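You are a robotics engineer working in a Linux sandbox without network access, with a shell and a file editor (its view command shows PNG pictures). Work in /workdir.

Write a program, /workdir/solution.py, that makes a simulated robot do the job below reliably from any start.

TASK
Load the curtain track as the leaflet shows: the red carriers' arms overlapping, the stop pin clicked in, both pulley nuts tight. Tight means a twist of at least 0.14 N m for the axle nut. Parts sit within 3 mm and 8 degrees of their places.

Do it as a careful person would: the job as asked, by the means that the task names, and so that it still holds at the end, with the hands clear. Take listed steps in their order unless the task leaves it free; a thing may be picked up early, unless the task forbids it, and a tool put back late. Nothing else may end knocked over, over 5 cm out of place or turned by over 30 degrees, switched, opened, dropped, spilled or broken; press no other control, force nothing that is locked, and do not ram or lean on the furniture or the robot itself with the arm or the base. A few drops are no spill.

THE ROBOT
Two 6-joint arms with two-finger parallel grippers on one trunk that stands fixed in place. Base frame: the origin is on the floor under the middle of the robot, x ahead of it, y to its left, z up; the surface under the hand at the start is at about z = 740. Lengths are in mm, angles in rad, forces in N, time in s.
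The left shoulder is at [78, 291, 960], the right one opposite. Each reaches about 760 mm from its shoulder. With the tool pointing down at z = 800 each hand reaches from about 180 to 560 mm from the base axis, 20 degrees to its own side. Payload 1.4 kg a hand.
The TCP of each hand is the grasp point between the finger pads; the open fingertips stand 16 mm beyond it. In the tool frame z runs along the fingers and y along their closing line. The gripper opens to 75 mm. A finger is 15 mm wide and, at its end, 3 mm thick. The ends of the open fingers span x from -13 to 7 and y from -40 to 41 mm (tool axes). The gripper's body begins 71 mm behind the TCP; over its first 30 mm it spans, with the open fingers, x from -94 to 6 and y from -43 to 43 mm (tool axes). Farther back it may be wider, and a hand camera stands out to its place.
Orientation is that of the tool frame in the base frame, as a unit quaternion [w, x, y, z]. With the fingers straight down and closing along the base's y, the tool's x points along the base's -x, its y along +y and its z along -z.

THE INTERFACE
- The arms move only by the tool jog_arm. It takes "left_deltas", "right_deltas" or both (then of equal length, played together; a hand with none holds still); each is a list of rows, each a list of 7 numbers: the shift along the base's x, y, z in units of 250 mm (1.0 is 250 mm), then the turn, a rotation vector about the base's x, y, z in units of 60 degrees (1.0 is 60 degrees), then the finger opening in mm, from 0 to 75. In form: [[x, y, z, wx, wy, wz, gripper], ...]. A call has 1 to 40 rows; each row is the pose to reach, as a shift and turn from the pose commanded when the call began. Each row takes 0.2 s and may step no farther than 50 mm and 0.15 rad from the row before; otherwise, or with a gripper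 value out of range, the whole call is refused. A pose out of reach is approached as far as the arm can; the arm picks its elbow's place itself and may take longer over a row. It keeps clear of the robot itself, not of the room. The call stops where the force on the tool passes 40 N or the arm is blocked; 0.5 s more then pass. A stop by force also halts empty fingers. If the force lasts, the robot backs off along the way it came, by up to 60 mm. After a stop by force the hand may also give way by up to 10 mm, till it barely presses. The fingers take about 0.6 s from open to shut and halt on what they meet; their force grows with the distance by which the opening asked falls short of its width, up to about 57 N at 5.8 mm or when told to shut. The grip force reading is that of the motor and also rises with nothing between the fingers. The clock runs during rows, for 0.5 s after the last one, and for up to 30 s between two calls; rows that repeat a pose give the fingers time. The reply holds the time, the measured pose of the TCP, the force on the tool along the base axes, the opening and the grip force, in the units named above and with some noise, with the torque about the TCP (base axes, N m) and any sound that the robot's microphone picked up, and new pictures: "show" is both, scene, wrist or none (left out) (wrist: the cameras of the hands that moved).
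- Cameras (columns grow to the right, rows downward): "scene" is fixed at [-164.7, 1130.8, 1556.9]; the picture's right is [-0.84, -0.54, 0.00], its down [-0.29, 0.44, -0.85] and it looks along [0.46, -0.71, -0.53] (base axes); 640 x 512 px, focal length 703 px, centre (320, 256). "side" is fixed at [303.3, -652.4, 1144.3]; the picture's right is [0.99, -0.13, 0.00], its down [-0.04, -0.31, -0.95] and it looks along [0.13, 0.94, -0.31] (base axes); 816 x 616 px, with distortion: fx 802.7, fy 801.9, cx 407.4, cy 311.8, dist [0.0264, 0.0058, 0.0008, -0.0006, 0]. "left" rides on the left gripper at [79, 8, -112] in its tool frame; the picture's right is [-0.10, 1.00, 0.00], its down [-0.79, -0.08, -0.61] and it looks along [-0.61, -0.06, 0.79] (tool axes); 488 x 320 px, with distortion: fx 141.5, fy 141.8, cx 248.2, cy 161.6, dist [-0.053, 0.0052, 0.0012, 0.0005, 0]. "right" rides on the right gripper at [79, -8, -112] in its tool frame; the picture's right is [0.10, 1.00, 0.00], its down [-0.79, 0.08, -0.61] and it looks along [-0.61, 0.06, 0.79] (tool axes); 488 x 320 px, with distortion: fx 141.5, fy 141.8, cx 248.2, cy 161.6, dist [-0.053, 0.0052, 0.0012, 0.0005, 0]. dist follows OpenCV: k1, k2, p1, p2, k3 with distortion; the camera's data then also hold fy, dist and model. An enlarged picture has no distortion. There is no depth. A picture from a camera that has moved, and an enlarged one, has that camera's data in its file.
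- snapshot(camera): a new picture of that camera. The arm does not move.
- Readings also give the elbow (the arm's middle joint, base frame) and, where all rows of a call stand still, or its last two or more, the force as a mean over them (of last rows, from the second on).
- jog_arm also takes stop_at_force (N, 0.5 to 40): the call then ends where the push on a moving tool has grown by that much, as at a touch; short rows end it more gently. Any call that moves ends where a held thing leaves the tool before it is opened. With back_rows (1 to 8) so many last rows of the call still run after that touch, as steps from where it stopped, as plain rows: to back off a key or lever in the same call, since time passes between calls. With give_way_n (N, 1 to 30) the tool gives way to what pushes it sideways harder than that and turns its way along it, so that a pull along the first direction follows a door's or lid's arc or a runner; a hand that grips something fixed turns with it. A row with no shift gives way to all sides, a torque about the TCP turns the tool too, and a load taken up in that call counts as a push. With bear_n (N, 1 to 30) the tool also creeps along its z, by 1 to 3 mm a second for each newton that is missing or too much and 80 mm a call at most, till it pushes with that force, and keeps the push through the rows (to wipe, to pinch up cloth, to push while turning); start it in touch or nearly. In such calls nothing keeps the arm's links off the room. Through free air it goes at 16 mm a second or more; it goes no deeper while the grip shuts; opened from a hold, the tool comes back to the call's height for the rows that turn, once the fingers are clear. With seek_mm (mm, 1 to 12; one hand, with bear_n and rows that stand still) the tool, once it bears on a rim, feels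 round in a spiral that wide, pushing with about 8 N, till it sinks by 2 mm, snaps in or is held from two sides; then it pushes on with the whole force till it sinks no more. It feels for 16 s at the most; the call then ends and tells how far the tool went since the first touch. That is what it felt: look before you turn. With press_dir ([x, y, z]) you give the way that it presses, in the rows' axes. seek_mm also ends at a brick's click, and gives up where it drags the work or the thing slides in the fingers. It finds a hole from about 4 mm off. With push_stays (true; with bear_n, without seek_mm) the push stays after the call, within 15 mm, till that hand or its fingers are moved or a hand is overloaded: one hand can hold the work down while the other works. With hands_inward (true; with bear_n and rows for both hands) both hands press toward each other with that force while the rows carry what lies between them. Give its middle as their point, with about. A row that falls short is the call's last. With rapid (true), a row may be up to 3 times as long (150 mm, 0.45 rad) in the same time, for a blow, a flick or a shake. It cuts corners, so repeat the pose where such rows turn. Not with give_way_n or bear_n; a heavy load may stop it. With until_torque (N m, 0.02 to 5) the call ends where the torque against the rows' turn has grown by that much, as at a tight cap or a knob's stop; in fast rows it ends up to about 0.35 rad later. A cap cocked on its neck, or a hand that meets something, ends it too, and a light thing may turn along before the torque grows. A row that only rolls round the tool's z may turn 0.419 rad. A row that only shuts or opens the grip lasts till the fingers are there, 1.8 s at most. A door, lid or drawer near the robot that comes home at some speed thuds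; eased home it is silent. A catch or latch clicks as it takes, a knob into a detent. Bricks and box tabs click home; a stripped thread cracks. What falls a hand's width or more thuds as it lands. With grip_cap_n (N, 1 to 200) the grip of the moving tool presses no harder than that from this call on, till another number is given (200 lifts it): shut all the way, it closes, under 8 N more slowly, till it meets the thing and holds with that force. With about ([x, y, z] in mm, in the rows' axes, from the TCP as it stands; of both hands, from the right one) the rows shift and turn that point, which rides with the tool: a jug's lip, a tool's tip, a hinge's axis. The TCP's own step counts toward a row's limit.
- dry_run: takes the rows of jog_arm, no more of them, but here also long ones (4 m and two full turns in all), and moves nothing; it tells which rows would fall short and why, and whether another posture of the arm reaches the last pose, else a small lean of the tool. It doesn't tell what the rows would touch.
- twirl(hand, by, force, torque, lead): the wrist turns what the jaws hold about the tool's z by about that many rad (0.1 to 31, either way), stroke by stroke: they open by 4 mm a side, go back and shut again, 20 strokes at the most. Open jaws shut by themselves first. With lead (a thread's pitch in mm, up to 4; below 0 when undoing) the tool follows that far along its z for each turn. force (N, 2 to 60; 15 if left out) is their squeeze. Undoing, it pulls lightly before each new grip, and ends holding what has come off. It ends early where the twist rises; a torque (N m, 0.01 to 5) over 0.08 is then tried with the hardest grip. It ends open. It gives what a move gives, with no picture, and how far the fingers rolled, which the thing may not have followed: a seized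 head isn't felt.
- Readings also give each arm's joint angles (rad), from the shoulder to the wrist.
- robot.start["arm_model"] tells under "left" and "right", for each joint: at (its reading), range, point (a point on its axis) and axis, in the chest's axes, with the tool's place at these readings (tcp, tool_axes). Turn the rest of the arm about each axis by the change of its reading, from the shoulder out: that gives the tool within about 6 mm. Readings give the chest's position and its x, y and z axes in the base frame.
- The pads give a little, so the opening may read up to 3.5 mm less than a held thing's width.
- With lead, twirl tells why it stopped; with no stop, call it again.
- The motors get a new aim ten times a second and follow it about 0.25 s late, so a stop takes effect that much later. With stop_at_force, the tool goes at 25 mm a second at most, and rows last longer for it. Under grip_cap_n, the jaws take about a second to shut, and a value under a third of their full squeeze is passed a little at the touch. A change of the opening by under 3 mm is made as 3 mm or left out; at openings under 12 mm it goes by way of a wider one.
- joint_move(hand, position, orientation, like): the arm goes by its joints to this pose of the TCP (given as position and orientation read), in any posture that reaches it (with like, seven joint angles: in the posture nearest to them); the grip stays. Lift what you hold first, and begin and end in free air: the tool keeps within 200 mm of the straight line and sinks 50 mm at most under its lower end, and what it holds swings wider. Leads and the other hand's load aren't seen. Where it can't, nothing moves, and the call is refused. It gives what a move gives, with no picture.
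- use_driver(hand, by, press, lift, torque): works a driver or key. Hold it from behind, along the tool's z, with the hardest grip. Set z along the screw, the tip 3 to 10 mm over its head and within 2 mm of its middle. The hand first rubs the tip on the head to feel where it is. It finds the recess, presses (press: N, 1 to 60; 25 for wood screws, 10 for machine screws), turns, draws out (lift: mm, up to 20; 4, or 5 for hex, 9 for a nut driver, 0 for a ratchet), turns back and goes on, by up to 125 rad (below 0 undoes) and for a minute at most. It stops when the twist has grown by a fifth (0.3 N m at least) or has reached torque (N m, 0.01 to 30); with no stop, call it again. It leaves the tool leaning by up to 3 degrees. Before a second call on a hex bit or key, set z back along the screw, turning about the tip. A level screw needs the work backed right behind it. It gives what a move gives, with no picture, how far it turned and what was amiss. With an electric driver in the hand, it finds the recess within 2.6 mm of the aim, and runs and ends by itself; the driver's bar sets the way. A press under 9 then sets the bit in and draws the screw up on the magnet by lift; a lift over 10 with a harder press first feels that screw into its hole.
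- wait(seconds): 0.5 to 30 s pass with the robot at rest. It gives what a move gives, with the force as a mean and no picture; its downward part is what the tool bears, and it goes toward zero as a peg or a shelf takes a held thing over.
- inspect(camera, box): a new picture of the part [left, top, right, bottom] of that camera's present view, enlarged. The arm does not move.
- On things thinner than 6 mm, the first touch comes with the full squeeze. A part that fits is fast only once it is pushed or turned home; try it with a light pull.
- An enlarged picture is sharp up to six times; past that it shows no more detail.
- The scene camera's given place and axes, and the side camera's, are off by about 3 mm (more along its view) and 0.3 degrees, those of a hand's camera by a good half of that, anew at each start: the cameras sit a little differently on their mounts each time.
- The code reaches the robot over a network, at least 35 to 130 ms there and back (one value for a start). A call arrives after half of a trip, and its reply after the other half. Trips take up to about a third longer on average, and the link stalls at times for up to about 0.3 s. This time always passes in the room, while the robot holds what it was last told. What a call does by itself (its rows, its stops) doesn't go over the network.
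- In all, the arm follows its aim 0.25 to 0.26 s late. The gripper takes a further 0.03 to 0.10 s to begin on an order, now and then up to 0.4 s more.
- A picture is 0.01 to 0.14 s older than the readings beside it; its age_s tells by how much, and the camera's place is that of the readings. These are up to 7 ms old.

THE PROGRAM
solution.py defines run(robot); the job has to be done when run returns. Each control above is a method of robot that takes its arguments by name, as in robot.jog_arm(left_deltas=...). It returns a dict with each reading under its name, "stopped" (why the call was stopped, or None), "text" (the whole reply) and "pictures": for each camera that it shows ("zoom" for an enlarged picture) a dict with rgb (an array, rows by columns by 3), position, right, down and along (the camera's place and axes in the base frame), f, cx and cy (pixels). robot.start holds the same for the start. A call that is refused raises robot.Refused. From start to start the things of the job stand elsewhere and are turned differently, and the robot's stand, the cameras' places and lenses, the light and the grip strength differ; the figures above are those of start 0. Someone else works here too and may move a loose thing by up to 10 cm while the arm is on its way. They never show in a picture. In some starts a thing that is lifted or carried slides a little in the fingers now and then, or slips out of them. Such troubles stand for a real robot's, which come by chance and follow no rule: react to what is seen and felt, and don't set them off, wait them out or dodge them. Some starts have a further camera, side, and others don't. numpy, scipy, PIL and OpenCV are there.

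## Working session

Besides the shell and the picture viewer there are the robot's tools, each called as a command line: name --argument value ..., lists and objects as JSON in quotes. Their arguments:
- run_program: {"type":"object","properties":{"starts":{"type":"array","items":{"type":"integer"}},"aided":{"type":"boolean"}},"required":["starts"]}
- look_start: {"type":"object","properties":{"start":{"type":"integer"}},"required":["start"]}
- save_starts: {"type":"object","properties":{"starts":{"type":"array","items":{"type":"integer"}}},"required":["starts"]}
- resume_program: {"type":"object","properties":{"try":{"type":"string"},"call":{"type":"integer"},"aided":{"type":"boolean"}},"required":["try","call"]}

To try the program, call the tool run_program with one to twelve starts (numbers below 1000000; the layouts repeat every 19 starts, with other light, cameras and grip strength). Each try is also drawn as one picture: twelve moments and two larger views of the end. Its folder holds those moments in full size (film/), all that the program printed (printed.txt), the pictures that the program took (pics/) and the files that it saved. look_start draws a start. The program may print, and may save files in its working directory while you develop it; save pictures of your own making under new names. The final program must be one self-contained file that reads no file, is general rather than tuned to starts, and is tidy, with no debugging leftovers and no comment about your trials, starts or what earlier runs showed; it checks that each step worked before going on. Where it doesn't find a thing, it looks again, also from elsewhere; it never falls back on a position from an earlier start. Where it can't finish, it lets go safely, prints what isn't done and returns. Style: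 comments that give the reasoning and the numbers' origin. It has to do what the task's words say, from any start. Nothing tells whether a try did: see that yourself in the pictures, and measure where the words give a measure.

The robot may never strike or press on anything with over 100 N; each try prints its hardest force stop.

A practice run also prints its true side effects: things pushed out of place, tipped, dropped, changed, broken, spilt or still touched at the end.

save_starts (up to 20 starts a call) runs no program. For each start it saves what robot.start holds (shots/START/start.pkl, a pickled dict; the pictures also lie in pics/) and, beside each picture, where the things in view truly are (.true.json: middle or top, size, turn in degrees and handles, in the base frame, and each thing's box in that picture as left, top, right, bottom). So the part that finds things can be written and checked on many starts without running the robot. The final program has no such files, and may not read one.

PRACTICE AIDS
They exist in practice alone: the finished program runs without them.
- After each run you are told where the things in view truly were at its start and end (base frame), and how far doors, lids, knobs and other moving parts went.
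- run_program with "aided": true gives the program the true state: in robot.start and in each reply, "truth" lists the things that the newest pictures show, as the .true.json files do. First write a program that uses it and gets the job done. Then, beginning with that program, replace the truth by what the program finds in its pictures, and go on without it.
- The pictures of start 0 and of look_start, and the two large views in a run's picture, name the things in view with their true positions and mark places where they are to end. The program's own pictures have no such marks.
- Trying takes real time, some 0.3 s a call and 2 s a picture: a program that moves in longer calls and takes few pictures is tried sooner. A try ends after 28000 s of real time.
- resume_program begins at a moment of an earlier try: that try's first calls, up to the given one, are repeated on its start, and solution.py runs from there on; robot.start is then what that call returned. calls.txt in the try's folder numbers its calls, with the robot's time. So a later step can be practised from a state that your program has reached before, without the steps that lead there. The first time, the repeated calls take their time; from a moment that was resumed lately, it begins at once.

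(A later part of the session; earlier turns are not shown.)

```bash
cd /workdir && cat src/40_arm.py
```

```text
# ---------------------------------------------------------------------------------------------
# An arm: its kinematics, where its hand truly is, and how to move it in spite of friction
# ---------------------------------------------------------------------------------------------

class Failure(Exception):
    """A step did not work."""


def tool(heading, lean):
    """The hand with its fingers closing level and their tips leaning out towards the heading."""
    return pose(turn=(0, 0, heading)) @ pose(turn=(0, np.pi - lean, 0))


class Chain:
    """The six joints as the arm's model tells them."""

    def __init__(self, model, chest):
        limits = np.array(model["range"], float)
        self.real = limits[:, 1] > limits[:, 0]  # one of the seven readings belongs to no joint
        self.low, self.high = limits[self.real].T
        self.low[2] = 0.24  # here the elbow is straight
        self.rest = np.array(model["at"], float)[self.real]
        self.points = np.array(model["point"], float)[self.real] + chest
        self.axes = unit(np.array(model["axis"], float)[self.real])
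        self.tool = pose(np.add(model["tcp"], chest), turn_of(np.array(model["tool_axes"], float).T))

    def frames(self, q):
        """The tool's pose, and a point and the direction of each joint's axis."""
        T, points, axes = np.eye(4), [], []
        for point, axis, angle in zip(self.points, self.axes, q - self.rest):
            points.append(apply(T, point))
            axes.append(T[:3, :3] @ axis)
            step = pose(turn=axis * angle)
            step[:3, 3] = point - step[:3, :3] @ point
            T = T @ step
        return T @ self.tool, np.array(points), np.array(axes)

    def pose(self, q):
        return self.frames(q)[0]

    def jacobian(self, q, point=(0, 0, 0)):
        T, points, axes = self.frames(q)
        return np.r_[np.cross(axes, apply(T, point) - points).T, axes.T]

    def solve(self, target, q, bias=lambda elbow: np.zeros(3)):
        """The joint angles near q for the target, and by how far they miss it; bias shifts the tool."""
        lever = np.array([1, 1, 1, 200, 200, 200])  # mm that a radian counts for
        for _ in range(40):
            T, J = self.pose(q), self.jacobian(q)
            miss = lever * np.r_[target[:3, 3] - T[:3, 3] - bias(q[2]), turn_of(target @ inv(T))]
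            if np.linalg.norm(miss) < 0.01:
                break
            J[:3, 2] += (bias(q[2] + 0.01) - bias(q[2])) / 0.01
            J *= lever[:, None]
            step = np.linalg.solve(J.T @ J + 20 * np.eye(6), J.T @ miss)
            ahead = np.clip(q + step * min(1, 0.4 / abs(step).max()), self.low, self.high)
            if abs(ahead - q).max() < 1e-6:
                break
            q = ahead
        return q, np.linalg.norm(miss)

    def weight_torques(self, q):
        """Roughly what each joint bears (N m): 1 kg at the elbow, 1.3 at the wrist, 0.8 in the hand."""
        T, points, axes = self.frames(q)
        masses = ((2, 1.0, points[2]), (4, 1.3, points[4]), (5, 0.8, points[5] + 55 * T[:3, 2]))
        return sum(kg * 9.81e-3 * (np.cross(at - points, (0, 0, -1)) * axes).sum(1) * (np.arange(6) <= last)
                   for last, kg, at in masses)


class Calibration:
    """A Kalman filter for what parts the true hand from the readings; the hand camera feeds it."""

    # Six numbers a row, with their spread (mm, rad) before anything has been seen.
    SPREAD = np.array([[8, 8, 3, 0.004, 0.004, 0.02],              # the arm's base against the table
                       [0.03, 0.03, 0.03, 0.04, 0.04, 0.06],       # each joint's zero
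                       [1e-4, 0.002, 0.003, 0.008, 0.008, 0.008],  # its sag for a N m
                       [0.003, 1e-4, 1e-4, 0.002, 0.002, 0.002],   # its play
                       [1, 1, 1, 0.003, 0.003, 0.003],             # the hand on the wrist
                       *np.full((3, 6), 3),                        # shifts in x, y, z at six bends of the elbow
                       [2.5, 2.5, 2.5, 0.006, 0.006, 0.006]])      # the rest, which any move may change
    BENDS = np.linspace(0.3, 2.3, 6)
    PIVOT = pose((550, 200, TABLE_Z))

    def __init__(self, chain):
        self.chain = chain
        self.state = np.zeros(self.SPREAD.shape)
        self.covariance = np.diag(self.SPREAD.ravel() ** 2)

    @property
    def first_play(self):
        return max(-self.state[3, 0], 0)

    def joint_errors(self, q, drag, state):
        zero, sag, play = state[1:4]
        torques = self.chain.weight_torques(q)
        # Weight presses a link to one end of its play; the first link bears none and trails its motor.
        return zero + sag * torques + play * np.r_[drag, np.tanh(20 * torques[1:])]

    def ends(self, state):
        return self.PIVOT @ from_six(state[0]) @ inv(self.PIVOT), from_six(state[4] + state[8])

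    def bias(self, state):
        return lambda elbow: state[5:8] @ np.exp(-4 * (elbow - self.BENDS) ** 2)

    def hand(self, q, drag, state=None):
        state = self.state if state is None else state
        base, wrist = self.ends(state)
        true = q + self.joint_errors(q, drag, state)
        return base @ shifted(self.chain.pose(true), self.bias(state)(true[2])) @ wrist

    def joints(self, hand, seed):
        base, wrist = self.ends(self.state)
        true, miss = self.chain.solve(inv(base) @ hand @ inv(wrist), seed, self.bias(self.state))
        q = true
        for _ in range(2):
            q = true - self.joint_errors(q, 0, self.state)
        return q, miss

    def slopes(self, q, drag, T):
        """How a thing at T seems shifted and turned, in its own axes, for an error in each number."""
        seen_from = inv(T) @ self.hand(q, drag)
        nudges = 0.01 * self.SPREAD.ravel()
        return np.array([to_six(seen_from @ inv(self.hand(q, drag, self.state + nudge.reshape(-1, 6))) @ T)
                         for nudge in np.diag(nudges)]).T / nudges

    def learn(self, q, drag, T, doubt, fit):
        """Takes in that a thing believed at T (with this covariance) was seen as in the fit."""
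        in_hand = inv(self.hand(q, drag)) @ fit.T
        before, change = self.state, np.zeros(self.state.size)
        for _ in range(3):  # the first errors are too large for one linear step
            G = self.slopes(q, drag, T)
            miss = to_six(inv(T) @ self.hand(q, drag) @ in_hand) + G @ change
            change = self.covariance @ G.T @ np.linalg.solve(G @ self.covariance @ G.T + doubt, miss)
            self.state = before + change.reshape(-1, 6)
        information = np.linalg.solve(np.eye(6) + fit.information @ doubt, fit.information)
        self.covariance = np.linalg.inv(np.linalg.inv(self.covariance) + G.T @ information @ G)
        return self.hand(q, drag) @ in_hand

    def distrust(self):
        """What was learned may be off by a centimetre, as after the links have bent under a load."""
        self.covariance[6:12, 6:12] += np.diag(0.2 * self.SPREAD[1]) ** 2

    def forget(self, share):
        """After a move, the part of the error that no model tells is that much less known."""
        keep = np.ones(self.state.shape)
        keep[-1] = np.sqrt(1 - share)
        self.state = self.state * keep
        self.covariance = self.covariance * np.outer(keep, keep)
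        self.covariance[-6:, -6:] += max(share, 0.3) * np.diag(self.SPREAD[-1] ** 2)


class Arm:
    # Measured by small moves and by pressing on the table: how far friction leaves each joint behind
    # its command (rad; turning backward, then forward), the scatter of that, and its stiffness (N m / rad).
    FRICTION = np.array([[3.6, 18, 11, 8, 6, 8.5], [3.6, 14, 9, 6.5, 6.5, 7.5]]) * 1e-3
    SCATTER = np.array([2.5, 2, 5, 5, 2.3, 2.3]) * 1e-3
    STIFFNESS = np.array([80, 80, 80, 13, 13, 13])
    SPARE = np.array([0.1, 0.1, 0.25, 0.1, 0.1, 0.1])  # kept from the joints' ends, for corrections and pushes
    PLAY = 0.003

    def __init__(self, robot, side):
        self.robot, self.side = robot, side
        self.chain = Chain(robot.start["arm_model"][side], np.array(robot.start["chest position"], float))
        self.calibration = Calibration(self.chain)
        self.q = np.array(robot.start[side + "_joint angles"], float)[self.chain.real]
        self.drag, self.calibrated = 0.0, False
        self.read(robot.start)
        self.lens = View(robot.start["pictures"][side])
        self.mount = inv(self.reading) @ self.lens.T
        self.command, self.asked_opening = self.reading, 75.0

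    def read(self, reply):
        w, *xyz = reply[self.side + "_orientation"]
        self.reading = pose(reply[self.side + "_position"], Rotation.from_quat([*xyz, w]).as_rotvec())
        self.force = np.array(reply[self.side + "_contact_force"], float)
        self.torque = np.array(reply[self.side + "_wrist_torque"], float)
        self.opening, self.heard = reply[self.side + "_opening"], reply.get("heard") or ""
        # The pose is read far more finely than the joint angles, so they are worked out from it.
        q = self.chain.solve(self.reading, np.array(reply[self.side + "_joint angles"], float)[self.chain.real])[0]
        self.drag = np.clip(self.drag + (q[0] - self.q[0]) / self.PLAY, -1, 1)
        self.calibration.forget(min(1, 2 * abs(q - self.q).max()))
        self.q = q

    @property
    def hand(self):
        return self.calibration.hand(self.q, self.drag)

    def joints_for(self, hand, spare=1.0):
        """The joint angles for a pose of the true hand; None if it is out of easy reach."""
        q, miss = self.calibration.joints(hand, self.q)
        room = np.minimum(q - self.chain.low, self.chain.high - q)
        return q if miss < 0.1 and (room > spare * self.SPARE).all() else None

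    def nearest(self, hand):
        """A pose in free air, if need be turned about the fingertips till the arm reaches it."""
        outward = hand[:2, 3] - self.chain.points[0, :2]
        easy = pose(hand[:3, 3]) @ tool(np.arctan2(outward[1], outward[0]), 45 * DEG)
        choices = (between(hand, easy, share) for share in np.linspace(0, 1, 11))
        return next((T for T in choices if self.joints_for(T, spare=0.3) is not None), hand)

    def way(self, A, B):
        """Waypoints from A to B: straight, or as the joints go where a straight way leaves the reach."""
        if all(self.joints_for(between(A, B, share), spare=0.1) is not None for share in np.linspace(0.1, 0.9, 9)):
            return [B]
        ends = [self.calibration.joints(T, self.q)[0] for T in (A, B)]
        return [self.calibration.hand(q, 0) for q in np.linspace(*ends, 7)[1:]]

    def synchronise(self):
        """Rows count from the commanded pose, which no reading tells; a joint move sets it outright."""
        x, y, z, w = Rotation.from_matrix(self.reading[:3, :3]).as_quat().tolist()
        self.command = self.reading
        self.read(self.robot.joint_move(hand=self.side, position=self.reading[:3, 3].tolist(),
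                                        orientation=[w, x, y, z], like=np.insert(self.q, 2, 0).tolist()))

    def send(self, rows, openings=None, **options):
        """Commands these joint angles and openings, one row every 0.2 s."""
        plan = [(self.command, self.asked_opening)]
        for q, opening in zip(rows, np.broadcast_to(self.asked_opening if openings is None else openings, len(rows))):
            A, B = plan[-1][0], self.chain.pose(q)
            step = to_six(inv(A) @ B)
            pieces = 1 + int(max(np.linalg.norm(step[:3]) / 49, np.linalg.norm(step[3:]) / 0.145))
            plan += [(between(A, B, (i + 1) / pieces), opening) for i in range(pieces)]
        for first in range(1, len(plan), 40):
            batch = plan[first:first + 40]
            deltas = [np.r_[(T[:3, 3] - self.command[:3, 3]) / 250, turn_of(T @ inv(self.command)) / (60 * DEG),
                            opening].tolist() for T, opening in batch]
            reply = self.robot.jog_arm(**{self.side + "_deltas": deltas}, **options)
            self.read(reply)
            self.command, self.asked_opening = batch[-1]
            if reply["stopped"] or "out of reach" in reply["text"]:
                self.synchronise()
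            if reply["stopped"]:
                raise Failure(f"the {self.side} arm was stopped: {reply['stopped']}")

    def rows_for(self, hands):
        """Joint angles for these poses in turn; the first motor has to run ahead by its play."""
        rows, q, drag, play = [], self.q, self.drag, self.calibration.first_play
        link = q[0] - play * drag
        for hand in hands:
            q, miss = self.calibration.joints(hand, q)
            if miss > 8:
                raise Failure(f"the {self.side} arm cannot follow its path")
            if abs(q[0] - link) > 6e-4:
                drag, link = np.sign(q[0] - link), q[0]
            rows.append(np.r_[link + play * drag, q[1:]])
        return np.array(rows)

    def lead(self, way):
        """How far the commands have to run ahead of joints that turn these ways (-1 to 1)."""
        return way * np.where(way < 0, *self.FRICTION)

    def bearing(self, q, down):
        """What has to be added to the commands for the hand to bear down with this force (N)."""
        return -down * 1e-3 * self.chain.jacobian(q)[2] / self.STIFFNESS

    def move(self, *waypoints, speed=170.0, opening=None, down=0.0):
        """Goes straight from pose to pose, slowing at each, and ends about 2 mm from the last."""
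        hands = []
        for A, B in zip([self.hand, *waypoints], waypoints):
            # A turn counts with a lever of 260 mm, which keeps a row at full speed under its 0.15 rad.
            length = max(np.linalg.norm(B[:3, 3] - A[:3, 3]), 260 * np.linalg.norm(turn_of(inv(A) @ B)))
            strides = np.r_[0.4, np.ones(int(length / (0.2 * speed) + 0.2)), 0.4]
            hands += [between(A, B, share) for share in np.cumsum(strides) / strides.sum() if length > 0.01]
        rows = self.rows_for(hands or waypoints)
        leads = self.lead(np.tanh(np.diff(rows, axis=0, prepend=[self.q]) / 0.002))
        self.send([q + lead + self.bearing(q, down) for q, lead in zip(rows, leads)], opening)
        note("  move", len(rows), self.hand[:3, 3] - waypoints[-1][:3, 3], self.force)  # DEV

    def aim(self, hand, tolerance, point=(0, 0, 9), tries=8):
        """Nudges the hand towards a pose close by, until a point of it is within tolerance (x, y, z).

        A joint that is started sticks again at a chance place, so only those few are started whose
        help is worth their scatter.
        """
        scale = 1 / np.r_[tolerance, np.full(3, 2 * DEG)]
        boost = np.zeros(6)
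        for _ in range(tries):
            miss = scale * np.r_[apply(hand, point) - apply(self.hand, point), turn_of(hand @ inv(self.hand))]
            if abs(miss[:3]).max() < 1:
                break
            J = scale[:, None] * self.chain.jacobian(self.q, point)
            choices = [used * np.linalg.lstsq(J * used, miss, rcond=1e-6)[0] for used in grid(*[(0, 1)] * 6)[1:]]
            step = min(choices, key=lambda s: ((J @ s - miss) ** 2).sum() + ((J * self.SCATTER * (s != 0)) ** 2).sum())
            before, way = self.q, np.sign(step)
            self.send([before + step + self.lead(way) + way * boost])
            boost = np.where((self.q - before) * way < 0.4 * abs(step), boost + 0.002, 0)
        note("  aim", _, apply(self.hand, point) - apply(hand, point), self.force)  # DEV

    def fingers(self, opening, force=None):
        """Opens or shuts the fingers while the arm stays where it is, pushing on nothing."""
        cap = {"grip_cap_n": force} if force else {}
        # A row that moves only the fingers lasts till they are there; a grip gets time to build up.
        self.send([self.q] * (4 if force else 2), [self.asked_opening] + [opening] * (3 if force else 1), **cap)
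        note("  fingers", opening, self.opening)  # DEV

    def picture(self, points=None, margin=8.0):
        """A view from the hand camera: the whole, or enlarged to show the points with a margin (px)."""
        self.lens.T = self.hand @ self.mount
        if points is None:
            view = View(self.robot.snapshot(camera=self.side)["pictures"][self.side])
        else:
            view = enlarged(self.robot, self.side, self.lens, points, margin)
        view.T = self.lens.T
        return view
```

```bash
cd /workdir && cat src/50_bench.py
```

```text
# ---------------------------------------------------------------------------------------------
# The bench: what is believed to stand where
# ---------------------------------------------------------------------------------------------

class Kind:
    """A sort of part: how many the kit has, and at what height, how wide and from which headings it is gripped.

    For one that has fallen over, `falls` are the tilts at which it lies (degrees, give or take 8) and
    `handles` where it can be gripped then: how far up it, how wide, and across it (0) or along it (90).
    """

    def __init__(self, name, shape, count, grip_z, width, headings, falls, handles):
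        self.name, self.shape, self.count = name, shape, count
        self.grip_z, self.width, self.headings = grip_z, width, headings
        self.falls, self.handles = falls, handles

    def grip(self, heading, lean, forward=0.0):
        """The hand's pose in the part's axes."""
        return upright(0, 0, self.grip_z, heading * DEG) @ pose((forward, 0, 0)) @ tool(0, lean * DEG) @ PINCH


def runner_kind(name, shape, count, falls):
    eye, length = 2 * EYE_RADIUS, 2 * shape.high[1]
    handles = [(EYE_Z, eye, 0), (EYE_Z + 4, eye, 0), (FOOT_HEIGHT / 2, length, 0), (FOOT_HEIGHT / 2, FOOT_HEIGHT, 90)]
    return Kind(name, shape, count, EYE_Z - 1.5, eye, (0, 180), falls, handles)


def round_kind(name, shape, count, below_top, radius, falls):
    height = shape.high[2]
    handles = [(height - 5, 2 * radius, 0), (height / 2, height, 90)]
    return Kind(name, shape, count, height - below_top, 2 * radius, ANY_HEADING, falls, handles)


PINCH = pose((-1, 0, -9))  # a part is taken 6 mm from the fingers' ends
ANY_HEADING = range(-180, 180, 15)
GLIDERS = runner_kind("glider", GLIDER, 8, falls=[97])
CARRIERS = runner_kind("carrier", CARRIER, 2, falls=[95, -97])
PINS = round_kind("stop pin", PIN, 1, 3, PIN_HEAD_RADIUS, falls=[90, 180])
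PULLEYS = round_kind("pulley", PULLEY, 2, 1.5, PULLEY_RADIUS, falls=[90])
NUTS = round_kind("nut", NUT, 2, 3.5, NUT_RADIUS, falls=[90, 180])
RUNNERS, DISCS = (GLIDERS, CARRIERS), (PULLEYS, NUTS)

# How far a part may be from where it is believed: shifts and turns along the table's axes.
ON_TABLE = (6, 6, 0.2, 0.003, 0.003, 0.2)
FALLEN = (6, 6, 2, 0.07, 0.07, 0.2)
IN_CHANNEL = (0.7, 6, 0.2, 0.003, 0.003, 0.03)
ON_AXIS = (0.7, 0.7, 4, 0.02, 0.02, 0.001)


class Part:
    def __init__(self, kind, T):
        self.kind, self.shape, self.T = kind, kind.shape, T
        self.place = None    # once it is in or on the track: how far along it belongs
        self.holder = None   # the arm that holds it
        self.in_hand = None  # its pose in that hand's axes
        self.chosen = 0      # how often a hand has gone for it

    @property
    def pose(self):
        return self.holder.hand @ self.in_hand if self.holder else self.T

    @property
    def fallen(self):
        return tilt_of(self.T) > 45 * DEG

    @property
    def bearing(self):
        """The heading along which it lies, once it has tipped over about its y."""
        return np.arctan2(-self.T[0, 1], self.T[1, 1])


class Bench:
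    FIXED = np.diag(np.array([0.05, 0.05, 0.05, 1e-4, 1e-4, 1e-4]) ** 2)

    def __init__(self, robot):
        self.robot = robot
        self.left, self.right = self.arms = Arm(robot, "left"), Arm(robot, "right")
        self.track = None
        self.parts = []
        self.blocks = []  # the pin's block, once it is found

    def on_track(self, x, y, z, yaw=0.0):
        return self.track @ upright(x, y, z, yaw)

    def place_of(self, part):
        return apply(inv(self.track), part.pose[:3, 3])

    def bodies(self, but=()):
        return [(TRACK, self.track), *self.blocks] + [(p.shape, p.pose) for p in self.parts if p not in but]

    def hands(self):
        return [(hand_shape(round(arm.opening)), arm.hand) for arm in self.arms]

    def find_track(self):
        """Finds the track, lying across in front of the robot, with a fixed camera."""
        poses = [upright(x, y, TABLE_Z, yaw) for x, y, yaw in grid((500, 600), (-50, 50, 150), steps(12, 2) * DEG)]
        for camera in [c for c in ("scene", "side") if c in self.robot.start["pictures"]] * 2:
            view = View(self.robot.snapshot(camera=camera)["pictures"][camera])
            reach = 70 * view.focal[0] / np.linalg.norm(view.eye - (550, 200, TABLE_Z))
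            fits = []
            for T in search(view, TRACK, poses, reach, 1.5, keep=6):
                ray = apply(T, (0, CHANNEL_LENGTH / 2, LIP_Z)) - view.eye
                T = shifted(T, ray * (TABLE_Z - T[2, 3]) / ray[2])
                fits.append(Fit([view], TRACK, T, [20, 20, 0.1, 0.002, 0.002, 0.05], scales=(2, 1.5, 1, 0.7)))
            fit = max(fits, key=lambda f: f.support)
            note("track", camera, fit.T[:2, 3], yaw_of(fit.T), fit.support)  # DEV
            if fit.support > 0.58:
                self.track = upright(*fit.T[:2, 3], TABLE_Z, yaw_of(fit.T))
                return
        raise Failure("the track is not to be seen")

    def measure_mount(self, arm):
        """The camera sits a little off on the hand; the fingers in its picture tell by how much."""
        shape = hand_shape(round(arm.opening))
        view = arm.picture(apply(arm.hand, grid((-20, 7), (-50, 50), (-28, 14))))
        fit = locate([view], shape, [arm.hand], [1.7, 1.7, 1.7, 0.003, 0.003, 0.003], reach=6)
        note("mount", arm.side, to_six(inv(arm.hand) @ fit.T), fit.support, fit=fit)  # DEV
        if fit.support > 0.6:
            arm.mount = inv(fit.T) @ view.T
        return fit.support > 0.6

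    def sight_track(self, arm, views, wide=False):
        """Corrects the arm's calibration by where the track shows in these views from its camera."""
        def in_the_way(track):
            moved = track @ inv(self.track)
            return [(p.shape, p.pose if p.holder else moved @ p.T) for p in self.parts] + self.hands()

        calibration = arm.calibration
        G = calibration.slopes(arm.q, arm.drag, self.track)
        doubt = G @ calibration.covariance @ G.T + self.FIXED
        guesses, camera = [self.track], views[0].T
        if wide:  # the hand may be up to some 8 degrees from its reading
            guesses += [camera @ pose((0, 0, z), (0, pan * DEG, roll * DEG)) @ inv(camera) @ self.track
                        for z, pan, roll in grid(steps(9, 9), steps(3, 3), steps(8, 2))]
        rough = locate(views[:1], TRACK, guesses, doubt, 60 if wide else 9, in_the_way(self.track), tries=8 if wide else 2)
        fit = Fit(views, TRACK, self.track, doubt, in_the_way(rough.T), (6, 3, 2, 1.3, 0.9), rough.T)
        note("sight", arm.side, to_six(inv(arm.hand) @ self.track @ inv(fit.T) @ arm.hand) * [1, 1, 1, 57, 57, 57], fit.support, fit.count, fit=fit)  # DEV
        if fit.support < (0.58 if wide else 0.53) or fit.count < 80:  # true fits reach 0.6 to 0.9
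            return False
        calibration.learn(arm.q, arm.drag, self.track, self.FIXED, fit)
        for view in views:
            view.T = arm.hand @ arm.mount
        return True

    def close_up(self, arm, part, margin):
        """An enlarged view of a part and so many mm round it, with the calibration brought up to date."""
        low, high = part.shape.low - margin, part.shape.high + margin
        whole, view = arm.picture(), arm.picture(apply(part.pose, grid(*zip(low, high))), margin=0)
        if len(Outline(whole, TRACK, self.track, self.hands())) > 100 and not self.sight_track(arm, [whole, view]):
            arm.calibration.distrust()
            self.sight_track(arm, [whole, view], wide=True)
        return view

    def sight_part(self, arm, part, doubt, reach):
        """Measures a part from close by; False if it does not stand within reach of where it was."""
        view, calibration = self.close_up(arm, part, reach + 5), arm.calibration
        others = self.bodies(but=[part]) + self.hands()
        if part.kind is NUTS and part.place is None and abs(part.T[2, 2]) > 0.7:  # its collar shows only from close by
            ways_up = part.T, part.T @ pose((0, 0, DISC_HEIGHT), (0, np.pi, 0))
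            part.T = max(ways_up, key=lambda T: locate([view], NUT, [T], along_table(T, FALLEN), reach, others).support)
        own = along_table(part.T, doubt)
        G = calibration.slopes(arm.q, arm.drag, part.T)
        fit = locate([view], part.shape, [part.T], G @ calibration.covariance @ G.T + own, reach, others)
        note("part", to_six(inv(part.T) @ fit.T) * [1, 1, 1, 57, 57, 57], fit.support, fit.count, fit=fit)  # DEV
        if fit.support > 0.5:
            part.T = calibration.learn(arm.q, arm.drag, part.T, own, fit)
        return fit.support > 0.5

    def fit_held(self, part, view, swing):
        """Looks for a part in the fingers, where it may have swung by up to so many degrees."""
        pinch = pose((0, 0, part.kind.grip_z))
        pinch[:3, :3] = part.in_hand[:3, :3].T
        turns = sorted(grid(steps(swing / 2, 12), steps(swing, 12), [0]) * DEG, key=np.linalg.norm)
        guesses = [part.pose @ pinch @ pose(turn=turn) @ inv(pinch) for turn in turns]
        doubt = (1 + swing / 4) * np.array([1, 1, 1, 0.03, 0.03, 0.03])
        fit = locate([view], part.shape, guesses, doubt, 6 + swing / 8, self.bodies(but=[part]) + self.hands(),
                     tries=2 + swing // 8)
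        note("held", to_six(inv(part.pose) @ fit.T) * [1, 1, 1, 57, 57, 57], fit.support, fit.count, fit=fit)  # DEV
        return fit

    def look(self, part):
        """Measures a held part against the track and the hand; gives its place in the track's axes."""
        view, best, score = self.close_up(part.holder, part, 15), None, 0.4
        for swing in (0, 12, 60):
            fit = self.fit_held(part, view, swing)
            luck = 0.012 * np.sqrt(swing)  # a wider search finds more edges by chance
            if fit.support - luck > score:
                best, score = fit, fit.support - luck
            if score > 0.55:
                break
        if not best:
            raise Failure(f"the {part.kind.name} is not to be seen in the fingers")
        part.in_hand = inv(part.holder.hand) @ best.T
        note("AT", self.place_of(part), part.pose[:2, 2] * 57, wrap(yaw_of(part.pose), np.pi) * 57)  # DEV
        return self.place_of(part)
```

```bash
cd /workdir && cat src/60_handling.py
```

```text
# ---------------------------------------------------------------------------------------------
# Finding, taking and carrying the loose parts
# ---------------------------------------------------------------------------------------------

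Grip = namedtuple("Grip", "merit T width gap room")


class Handling(Bench):
    HOVER = 35.0     # the hand stops this far over a part to look at it
    GAP = 16.0       # the fingers open by this much more than the part is wide
    ROOM = 6.0       # a gap that plain moves are sure to keep
    HOLD = 20.0      # N; ample for parts of a few grams

    def __init__(self, robot):
        super().__init__(robot)
        self.surveys = 0

    def held_by(self, arm):
        return next((part for part in self.parts if part.holder is arm), None)

    def clears_wrist(self, arm, hand):
        """The wrist's motor, which the hand's shape leaves out, reaches about 48 mm from the fifth joint."""
        joint = arm.chain.frames(arm.calibration.joints(hand, arm.q)[0])[1][4:5]
        return all(shape.distance(apply(inv(T), joint), 58) >= 58 for shape, T in self.bodies(but=[self.held_by(arm)]))

    def travel(self, arm, goal, opening=None):
        """Goes up, across and down to a pose, higher than any part that may stand on the table."""
        part = self.held_by(arm)
        movers = [(hand_shape(round(max(arm.opening, opening or 0)), True), np.eye(4))]
        movers += [(part.shape, part.in_hand)] if part else []
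        bodies = self.bodies(but=[part])

        def raised(T, height):
            lowest = min(shape.lowest(T @ U) for shape, U in movers)
            return arm.nearest(above(T, max(0, TABLE_Z + height - lowest)))

        for height in GLIDER.high[2] + np.array([14, 34, 14 + FLOOR_Z, 90]):
            A, B = raised(arm.hand, height), raised(goal, height)
            way = arm.way(A, B)
            passes = [between(*leg, share) for leg in zip([A, *way], way) for share in np.linspace(0, 1, 24 // len(way))]
            if (all(clearance(shape, T @ U, bodies) > 10 for T in passes for shape, U in movers)
                    and all(self.clears_wrist(arm, T) for T in passes)):
                break
        if A[2, 3] > arm.hand[2, 3] + 3:
            arm.move(A, speed=100)
        arm.move(*way, goal, opening=opening)

    def rest(self, arm):
        """A pose up and aside, out of the other hand's way."""
        return pose((300, 380 if arm is self.left else -380, 980)) @ tool(0, 0)

    def park(self, arm):
        if np.linalg.norm((arm.hand - self.rest(arm))[:3, 3]) > 40:
            self.travel(arm, self.rest(arm))

    def make_room(self, arm):
        self.park(self.right if arm is self.left else self.left)

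    def survey(self):
        """Looks the table over for the parts that are not accounted for, each time from other places."""
        aside = (0, -30, 30, -15, 15)[self.surveys % 5]
        self.surveys += 1
        table = apply(self.track, grid(np.arange(-260, 90, 4), np.arange(-300, 620, 4), [0]))
        charts = []
        for arm, stations in ((self.right, ((-160, 200, 0), (-110, 140, 120))),
                              (self.left, ((260, 210, 0), (90, 200, 0), (220, 150, -110), (440, 200, 0)))):
            self.make_room(arm)
            for y, z, heading in stations:
                choices = [self.on_track(x, y + aside, z) @ tool(heading * DEG, 0)
                           for x in range(-30 if heading else -130, -300, -15)]
                station = next((T for T in choices if arm.joints_for(T) is not None), None)
                if station is None:
                    continue
                self.travel(arm, station, opening=75)
                if not arm.calibrated:
                    self.measure_mount(arm)
                ahead = upright(*(arm.hand @ arm.mount)[:2, 3], TABLE_Z, heading * DEG)
                views = [arm.picture(), arm.picture(apply(ahead, grid((-20, 270), (-170, 170), (0, 40))), 0)]
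                if self.sight_track(arm, views, wide=not arm.calibrated):
                    arm.calibrated = True
                if arm.calibrated:
                    charts.append(Chart(views[1], table, self.bodies(), self.hands()))
        for kind in (PINS, CARRIERS, PULLEYS, GLIDERS, NUTS) if charts else ():
            self.find_parts(kind, charts, table)

    def find_parts(self, kind, charts, table):
        """Looks for parts that stand on the table, then for any that have fallen over or onto something."""
        sky = table.mean(0) + (0, 0, 1e5)
        rays = unit(table - sky)
        depth = cast(self.bodies(but=[p for p in self.parts if p.kind is not PULLEYS]), sky, rays)[0]
        perches = (sky + rays * depth[:, None])[depth < 1e6]
        around = np.array(ANY_HEADING) * DEG
        yaws = {GLIDERS: around[6:18], CARRIERS: around}.get(kind, [0])
        # The kit comes with the pin in its block; if it has to be found again, it may as well stand beside it.
        height = PIN_IN_BLOCK_Z / (2 if self.blocks else 1) if kind is PINS else 0
        searches = [(table + (0, 0, height), yaws, 0),
                    *((table, around if fall < 180 else [0], fall * DEG) for fall in kind.falls), (perches, yaws, 0)]
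        for T in spot(kind.shape, kind.count - sum(part.kind is kind for part in self.parts), charts, searches):
            part = Part(kind, T)
            self.parts.append(part)
            if kind is PINS and not part.fallen and T[2, 3] < TABLE_Z + PIN_IN_BLOCK_Z:
                self.blocks = self.blocks or [(PIN_BLOCK, upright(*T[:2, 3], TABLE_Z, yaw_of(self.track)))]
                T[2, 3] = TABLE_Z + PIN_IN_BLOCK_Z * (clearance(PIN, T, self.blocks) < 0)
                for chart in charts:
                    chart.blank(self.blocks[0])

    def reaches(self, arm, hand, way_out=(0, 0, 0)):
        lifted = above(shifted(hand, way_out), 75)
        return (arm.joints_for(hand) is not None and arm.joints_for(lifted, spare=0.6) is not None
                and self.clears_wrist(arm, hand))

    def room_for_hand(self, part, hand, opening):
        """How near a hand that comes down to a part passes to other things, up to ROOM."""
        shape, bodies = hand_shape(round(opening), True), self.bodies(but=[part])
        return min(clearance(shape, above(hand, height), bodies, self.ROOM) for height in (0, 10, 20, self.HOVER))

    def clears_table(self, hand):
        """The fingertips may just touch the table; the gripper's body and camera have to stay off it."""
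        points = hand_shape(40, True).skeleton
        return (apply(hand, points)[:, 2] > TABLE_Z + np.where(points[:, 2] < -20, self.ROOM, -1.5)).all()

    def grips_for(self, arm, part, headings, leans, least_room):
        """The grips by which an arm can take a part, best first.

        Where room is short the fingers open less, and sit a little askew or off the part's middle.
        """
        outward = part.T[:2, 3] - arm.chain.points[0, :2]
        natural = (np.arctan2(outward[1], outward[0]) - yaw_of(part.T)) / DEG
        way_out, grips = self.way_out(part), []
        for heading, lean, skew in grid(headings, leans, (0, -12, 12) if part.kind in RUNNERS else [0]):
            if not self.reaches(arm, part.T @ part.kind.grip(heading + skew, lean), way_out):
                continue
            for gap, forward in grid((self.GAP, 9), (0, -3, 3, -6, 6)):
                T = part.kind.grip(heading + skew, lean, forward)
                room = self.room_for_hand(part, part.T @ T, part.kind.width + gap)
                fuss = (abs(wrap(heading - natural, 360)) / 50 + abs(lean - leans[0]) / 20 + abs(skew) / 10
                        + abs(forward) / 6 + (self.GAP - gap) / 10)
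                if room > least_room:
                    grips.append(Grip(room - fuss, T, part.kind.width, gap, room))
                if room >= self.ROOM:
                    break
        return sorted(grips, key=lambda grip: -grip.merit)

    def grips_for_fallen(self, arm, part):
        """The grips by which an arm can take a fallen part; best are those that come most from its top."""
        way_out, grips = self.way_out(part), []
        for (rank, (z, width, way)), side, lean in product(enumerate(part.kind.handles), (0, 180), range(-29, 50, 7)):
            shape = hand_shape(round(width + self.GAP), True)
            hand = pose(apply(part.T, (0, 0, z))) @ tool(part.bearing + (way + side) * DEG, lean * DEG) @ PINCH
            hand = above(hand, max(0, TABLE_Z + 0.5 - shape.lowest(hand)))
            if way and part.kind in RUNNERS:  # one finger has to stay above the stem
                hand = above(hand, TABLE_Z + 17 - shape.lowest(hand))
            if not self.clears_table(hand) or not self.reaches(arm, hand, way_out):
                continue
            T, room = inv(part.T) @ hand, self.room_for_hand(part, hand, width + self.GAP)
            if room > -1 and clearance(shape, hand, [(part.shape, part.T)]) > 0.5:
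                grips.append(Grip(room - rank - 4 * T[2, 2], T, width, self.GAP, room))
        return sorted(grips, key=lambda grip: -grip.merit)

    def way_out(self, part):
        """How far to draw a part along the table before it can be lifted: it may reach under the track."""
        bodies = self.bodies(but=[part])

        def merit(by):
            drawn = min(clearance(part.shape, shifted(part.T, share * by), bodies, 1.5) for share in (0.3, 0.6))
            lifted = min(clearance(part.shape, above(shifted(part.T, by), h), bodies[:1], 6) for h in range(0, 60, 8))
            return 2 * drawn + lifted - 0.03 * np.linalg.norm(by)

        if clearance(part.shape, part.T, bodies[:1], 40) >= 40:
            return np.zeros(3)
        return max([np.zeros(3), *(by for length in (8, 16, 28, 45) for by in circle(length, 0, corners=8))], key=merit)

    def confirm(self, arm, part, reach):
        """Measures a loose part anew. One that has been moved is forgotten, and so will be searched for."""
        fallen = part.fallen
        if not self.sight_part(arm, part, FALLEN if fallen else ON_TABLE, reach):
            self.parts.remove(part)
            raise Failure(f"a {part.kind.name} is no longer where it was")
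        if part.fallen != fallen:
            raise Failure(f"the {part.kind.name} is the other way up")

    def take(self, part, arm, grip):
        """Picks a part up, looking twice on the way whether it is still there."""
        note("TAKE", arm.side, part.kind.name, part.T[:3, 3], yaw_of(part.T) / DEG, grip.merit, grip.gap, grip.room)  # DEV
        self.make_room(arm)
        self.travel(arm, above(part.T @ grip.T, self.HOVER), opening=grip.width + grip.gap)
        self.confirm(arm, part, reach=14)
        arm.move(above(part.T @ grip.T, 28), speed=60)
        if grip.room < self.ROOM or grip.gap < self.GAP:
            arm.aim(above(part.T @ grip.T, 28), (1, 1, 4))
        arm.move(part.T @ grip.T, speed=50)
        self.confirm(arm, part, reach=6)
        way_out = self.way_out(part)
        arm.aim(part.T @ grip.T, (1.5, 2, 1.5), tries=4)
        self.grasp(arm, part, grip.width)
        free = shifted(arm.hand, way_out)
        if way_out.any():
            arm.move(free, speed=30)
            arm.aim(free, (2, 2, 4), tries=3)
        arm.move(above(free, 70), speed=80)

    def pinch(self, arm, part, width, force):
        arm.fingers(0, force)
        if not -4 < arm.opening - width < 1.5:  # the pads give by up to 3.5 mm
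            raise Failure(f"the fingers missed the {part.kind.name}")

    def grasp(self, arm, part, width):
        self.pinch(arm, part, width, self.HOLD)
        part.holder, part.in_hand = arm, inv(arm.hand) @ part.T
        if not part.fallen:  # the fingers draw it to their middle
            part.in_hand[1, 3] -= apply(part.in_hand, (0, 0, part.kind.grip_z))[1]

    def release(self, part, T, gap):
        """Lets go of a part that rests at T and rises from it."""
        arm = part.holder
        part.holder, part.T = None, T
        arm.fingers(max(part.kind.width, arm.opening) + gap)
        arm.move(above(arm.hand, self.HOVER), speed=60)

    def rests_for(self, part, grip, headings, standing):
        """How a part may be turned when it is set down with this grip, the handiest way first."""
        closing = grip[:3, 1]
        if not standing:  # on its side, and across, since to the sides a hand can lean farthest
            lying = upright(0, 0, 0, -part.bearing) @ shifted(part.T, -np.r_[part.T[:2, 3], TABLE_Z])
            sides = [lying] if lying[2, 2] > -0.7 else [part.shape.resting((0, t * DEG, 0)) for t in (95, -95, 105, -105)]
            return [upright(0, 0, 0, turn * DEG) @ side for side in sides for turn in (90, -90) if part.fallen]
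        if abs(closing[2]) > 0.5:
            return []
        if part.kind not in RUNNERS:  # a round part is turned as suits the hand
            headings = [np.arctan2(-closing[0], closing[1]) / DEG]
        # Let go, a part rocks upright from up to about 44 degrees; the pin does not.
        tilts = (0, 10, -10, 20, -20, 28, -28) if part.fallen and part.kind is not PINS else [0]
        return [upright(0, 0, 0, (turn - heading) * DEG) @ part.shape.resting(closing * (1, 1, 0) * tilt * DEG)
                for tilt, turn, heading in grid(tilts, (0, 20, -20, 45, -45, 90, -90, 115, -115), headings)]

    def place_for(self, arm, part, grip, headings, standing):
        """The handiest place before the track, well clear of all else, to set a part down with this grip."""
        bodies = self.bodies(but=[part])
        spots = sorted(grid(np.arange(-180, -70, 25), np.arange(-60, 480, 25)),
                       key=lambda xy: np.linalg.norm(xy - self.place_of(part)[:2]))
        rests = [T for T in self.rests_for(part, grip, headings, standing) if self.clears_table(above(T @ grip, TABLE_Z))]
        for T in (self.on_track(*xy, 0) @ rest for rest in rests for xy in spots):
            if (clearance(part.shape, T, bodies, 20) >= 20 and self.reaches(arm, T @ grip)
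                    and self.room_for_hand(part, T @ grip, part.kind.width + self.GAP) >= self.ROOM):
                return T
        return None

    def set_down(self, part, headings):
        """Stands a held part on the table; a fallen one that cannot be stood up yet is laid down."""
        arm = part.holder
        for standing in (True, False):
            T = self.place_for(arm, part, inv(part.in_hand), headings, standing)
            if T is not None:
                break
        else:
            raise Failure(f"there is no place to set the {part.kind.name} down")
        note("SET DOWN", T[:3, 3], yaw_of(T) / DEG, tilt_of(T) / DEG, arm.joints_for(T @ inv(part.in_hand)))  # DEV
        self.travel(arm, above(T, 20) @ inv(part.in_hand))
        self.look(part)
        arm.aim(above(T, 20) @ inv(part.in_hand), (2, 2, 3), part.in_hand[:3, 3], tries=4)
        arm.move(above(T, -2) @ inv(part.in_hand), speed=30)
        part.T = part.pose
        # Once let go, it rocks to the nearest tilt at which it can rest.
        tilt = np.arctan2(-part.T[2, 0], part.T[2, 2]) / DEG
        tilt = np.sign(tilt) * np.clip(abs(tilt), *part.kind.falls[0] + np.array([-7, 7])) * (not standing)
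        self.release(part, upright(*part.T[:2, 3], TABLE_Z, part.bearing) @ part.shape.resting((0, tilt * DEG, 0)), self.GAP)

    def drag(self, part):
        """Draws a pulley or nut out of a corner, by a corner of the shut fingertips in its bore."""
        arm, bodies, fingers = self.left, self.bodies(but=[part]), hand_shape(0, True)

        def hook(heading):
            return pose(apply(part.T, (0, 0, DISC_HEIGHT - 4))) @ tool(heading * DEG, 42 * DEG) @ pose((-6, 0, -14))

        def merit(heading, by):
            shifts = [share * by for share in (0, 0.3, 0.6, 1)]
            return (3 * min(clearance(fingers, shifted(hook(heading), shift), bodies, self.ROOM) for shift in shifts)
                    + 5 * min(clearance(part.shape, shifted(part.T, shift), bodies, 1) for shift in shifts[1:])
                    + min(clearance(part.shape, above(shifted(part.T, by), h), bodies, 20) for h in (0, FLOOR_Z - 7)))

        ways = [(h, by) for h in steps(60, 15) for by in circle(30, 0, corners=12) if self.reaches(arm, hook(h), by)]
        if not ways:
            raise Failure(f"the {part.kind.name} is out of reach")
        heading, by = max(ways, key=lambda way: merit(*way))
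        note("DRAG", heading, by, merit(heading, by))  # DEV
        self.make_room(arm)
        self.travel(arm, above(hook(heading), 2 * self.HOVER), opening=0)
        arm.move(above(hook(heading), 20), speed=60)
        self.confirm(arm, part, reach=14)
        arm.move(above(hook(heading), 8), speed=30)
        arm.aim(above(hook(heading), 8), (1.2, 1.2, 3))
        arm.move(hook(heading), speed=20)
        arm.move(shifted(hook(heading), by), speed=20, down=2)
        part.T = shifted(part.T, (arm.hand - hook(heading))[:3, 3] * (1, 1, 0))
        arm.move(above(arm.hand, self.HOVER), speed=60)
        self.confirm(arm, part, reach=25)

    def choose_grip(self, arm, part, headings, leans):
        """A grip with which this arm can fit the part; else one by which either can move it nearer."""
        for grip in [] if part.fallen else self.grips_for(arm, part, headings, leans, least_room=2):
            return arm, grip
        helpers = sorted(self.arms, key=lambda a: np.linalg.norm(a.chain.points[0] - part.T[:3, 3]))
        for standing, helper in product((True, False) if part.fallen else [True], helpers):
            for grip in (self.grips_for_fallen(helper, part) if part.fallen else
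                         self.grips_for(helper, part, part.kind.headings, (25, 20, 30, 10, 40, 0, 50), least_room=-1)):
                if self.place_for(helper, part, grip.T, headings, standing) is not None:
                    return helper, grip
        if part.fallen or part.kind not in DISCS:
            raise Failure(f"no hand can take the {part.kind.name} where it is")
        return None

    def choose_part(self, kind, headings):
        """A loose part that faces the right way if one does; those beside the track's far end go first."""
        if sum(part.kind is kind for part in self.parts) < kind.count:
            self.survey()
        loose = [part for part in self.parts if part.kind is kind and part.place is None]
        if not loose:
            raise Failure(f"no {kind.name} is to be seen")
        part = min(loose, key=lambda p: (p.chosen, p.fallen, max(np.cos(yaw_of(p.T) + h * DEG) for h in headings) < 0,
                                         -p.T[1, 3]))
        part.chosen += 1
        return part

    def fetch(self, arm, kind, headings, leans):
        """Gets a loose part of this kind into the hand, with one of the grips that fitting it needs."""
        part = self.held_by(self.left) or self.held_by(self.right) or self.choose_part(kind, headings)
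        for _ in range(6):
            if not part.holder:
                choice = self.choose_grip(arm, part, headings, leans)
                if not choice:
                    self.drag(part)
                    continue
                self.take(part, *choice)
            self.look(part)
            off = min(np.linalg.norm(turn_of(part.in_hand @ kind.grip(heading, leans[0]))) for heading in headings)
            lean = np.arctan2(-part.in_hand[0, 2], -part.in_hand[2, 2]) / DEG
            if part.holder is arm and off < 20 * DEG and abs(lean - leans[0]) < 7:
                return part
            self.set_down(part, headings)
        raise Failure(f"the {kind.name} cannot be gripped as it has to be")
```

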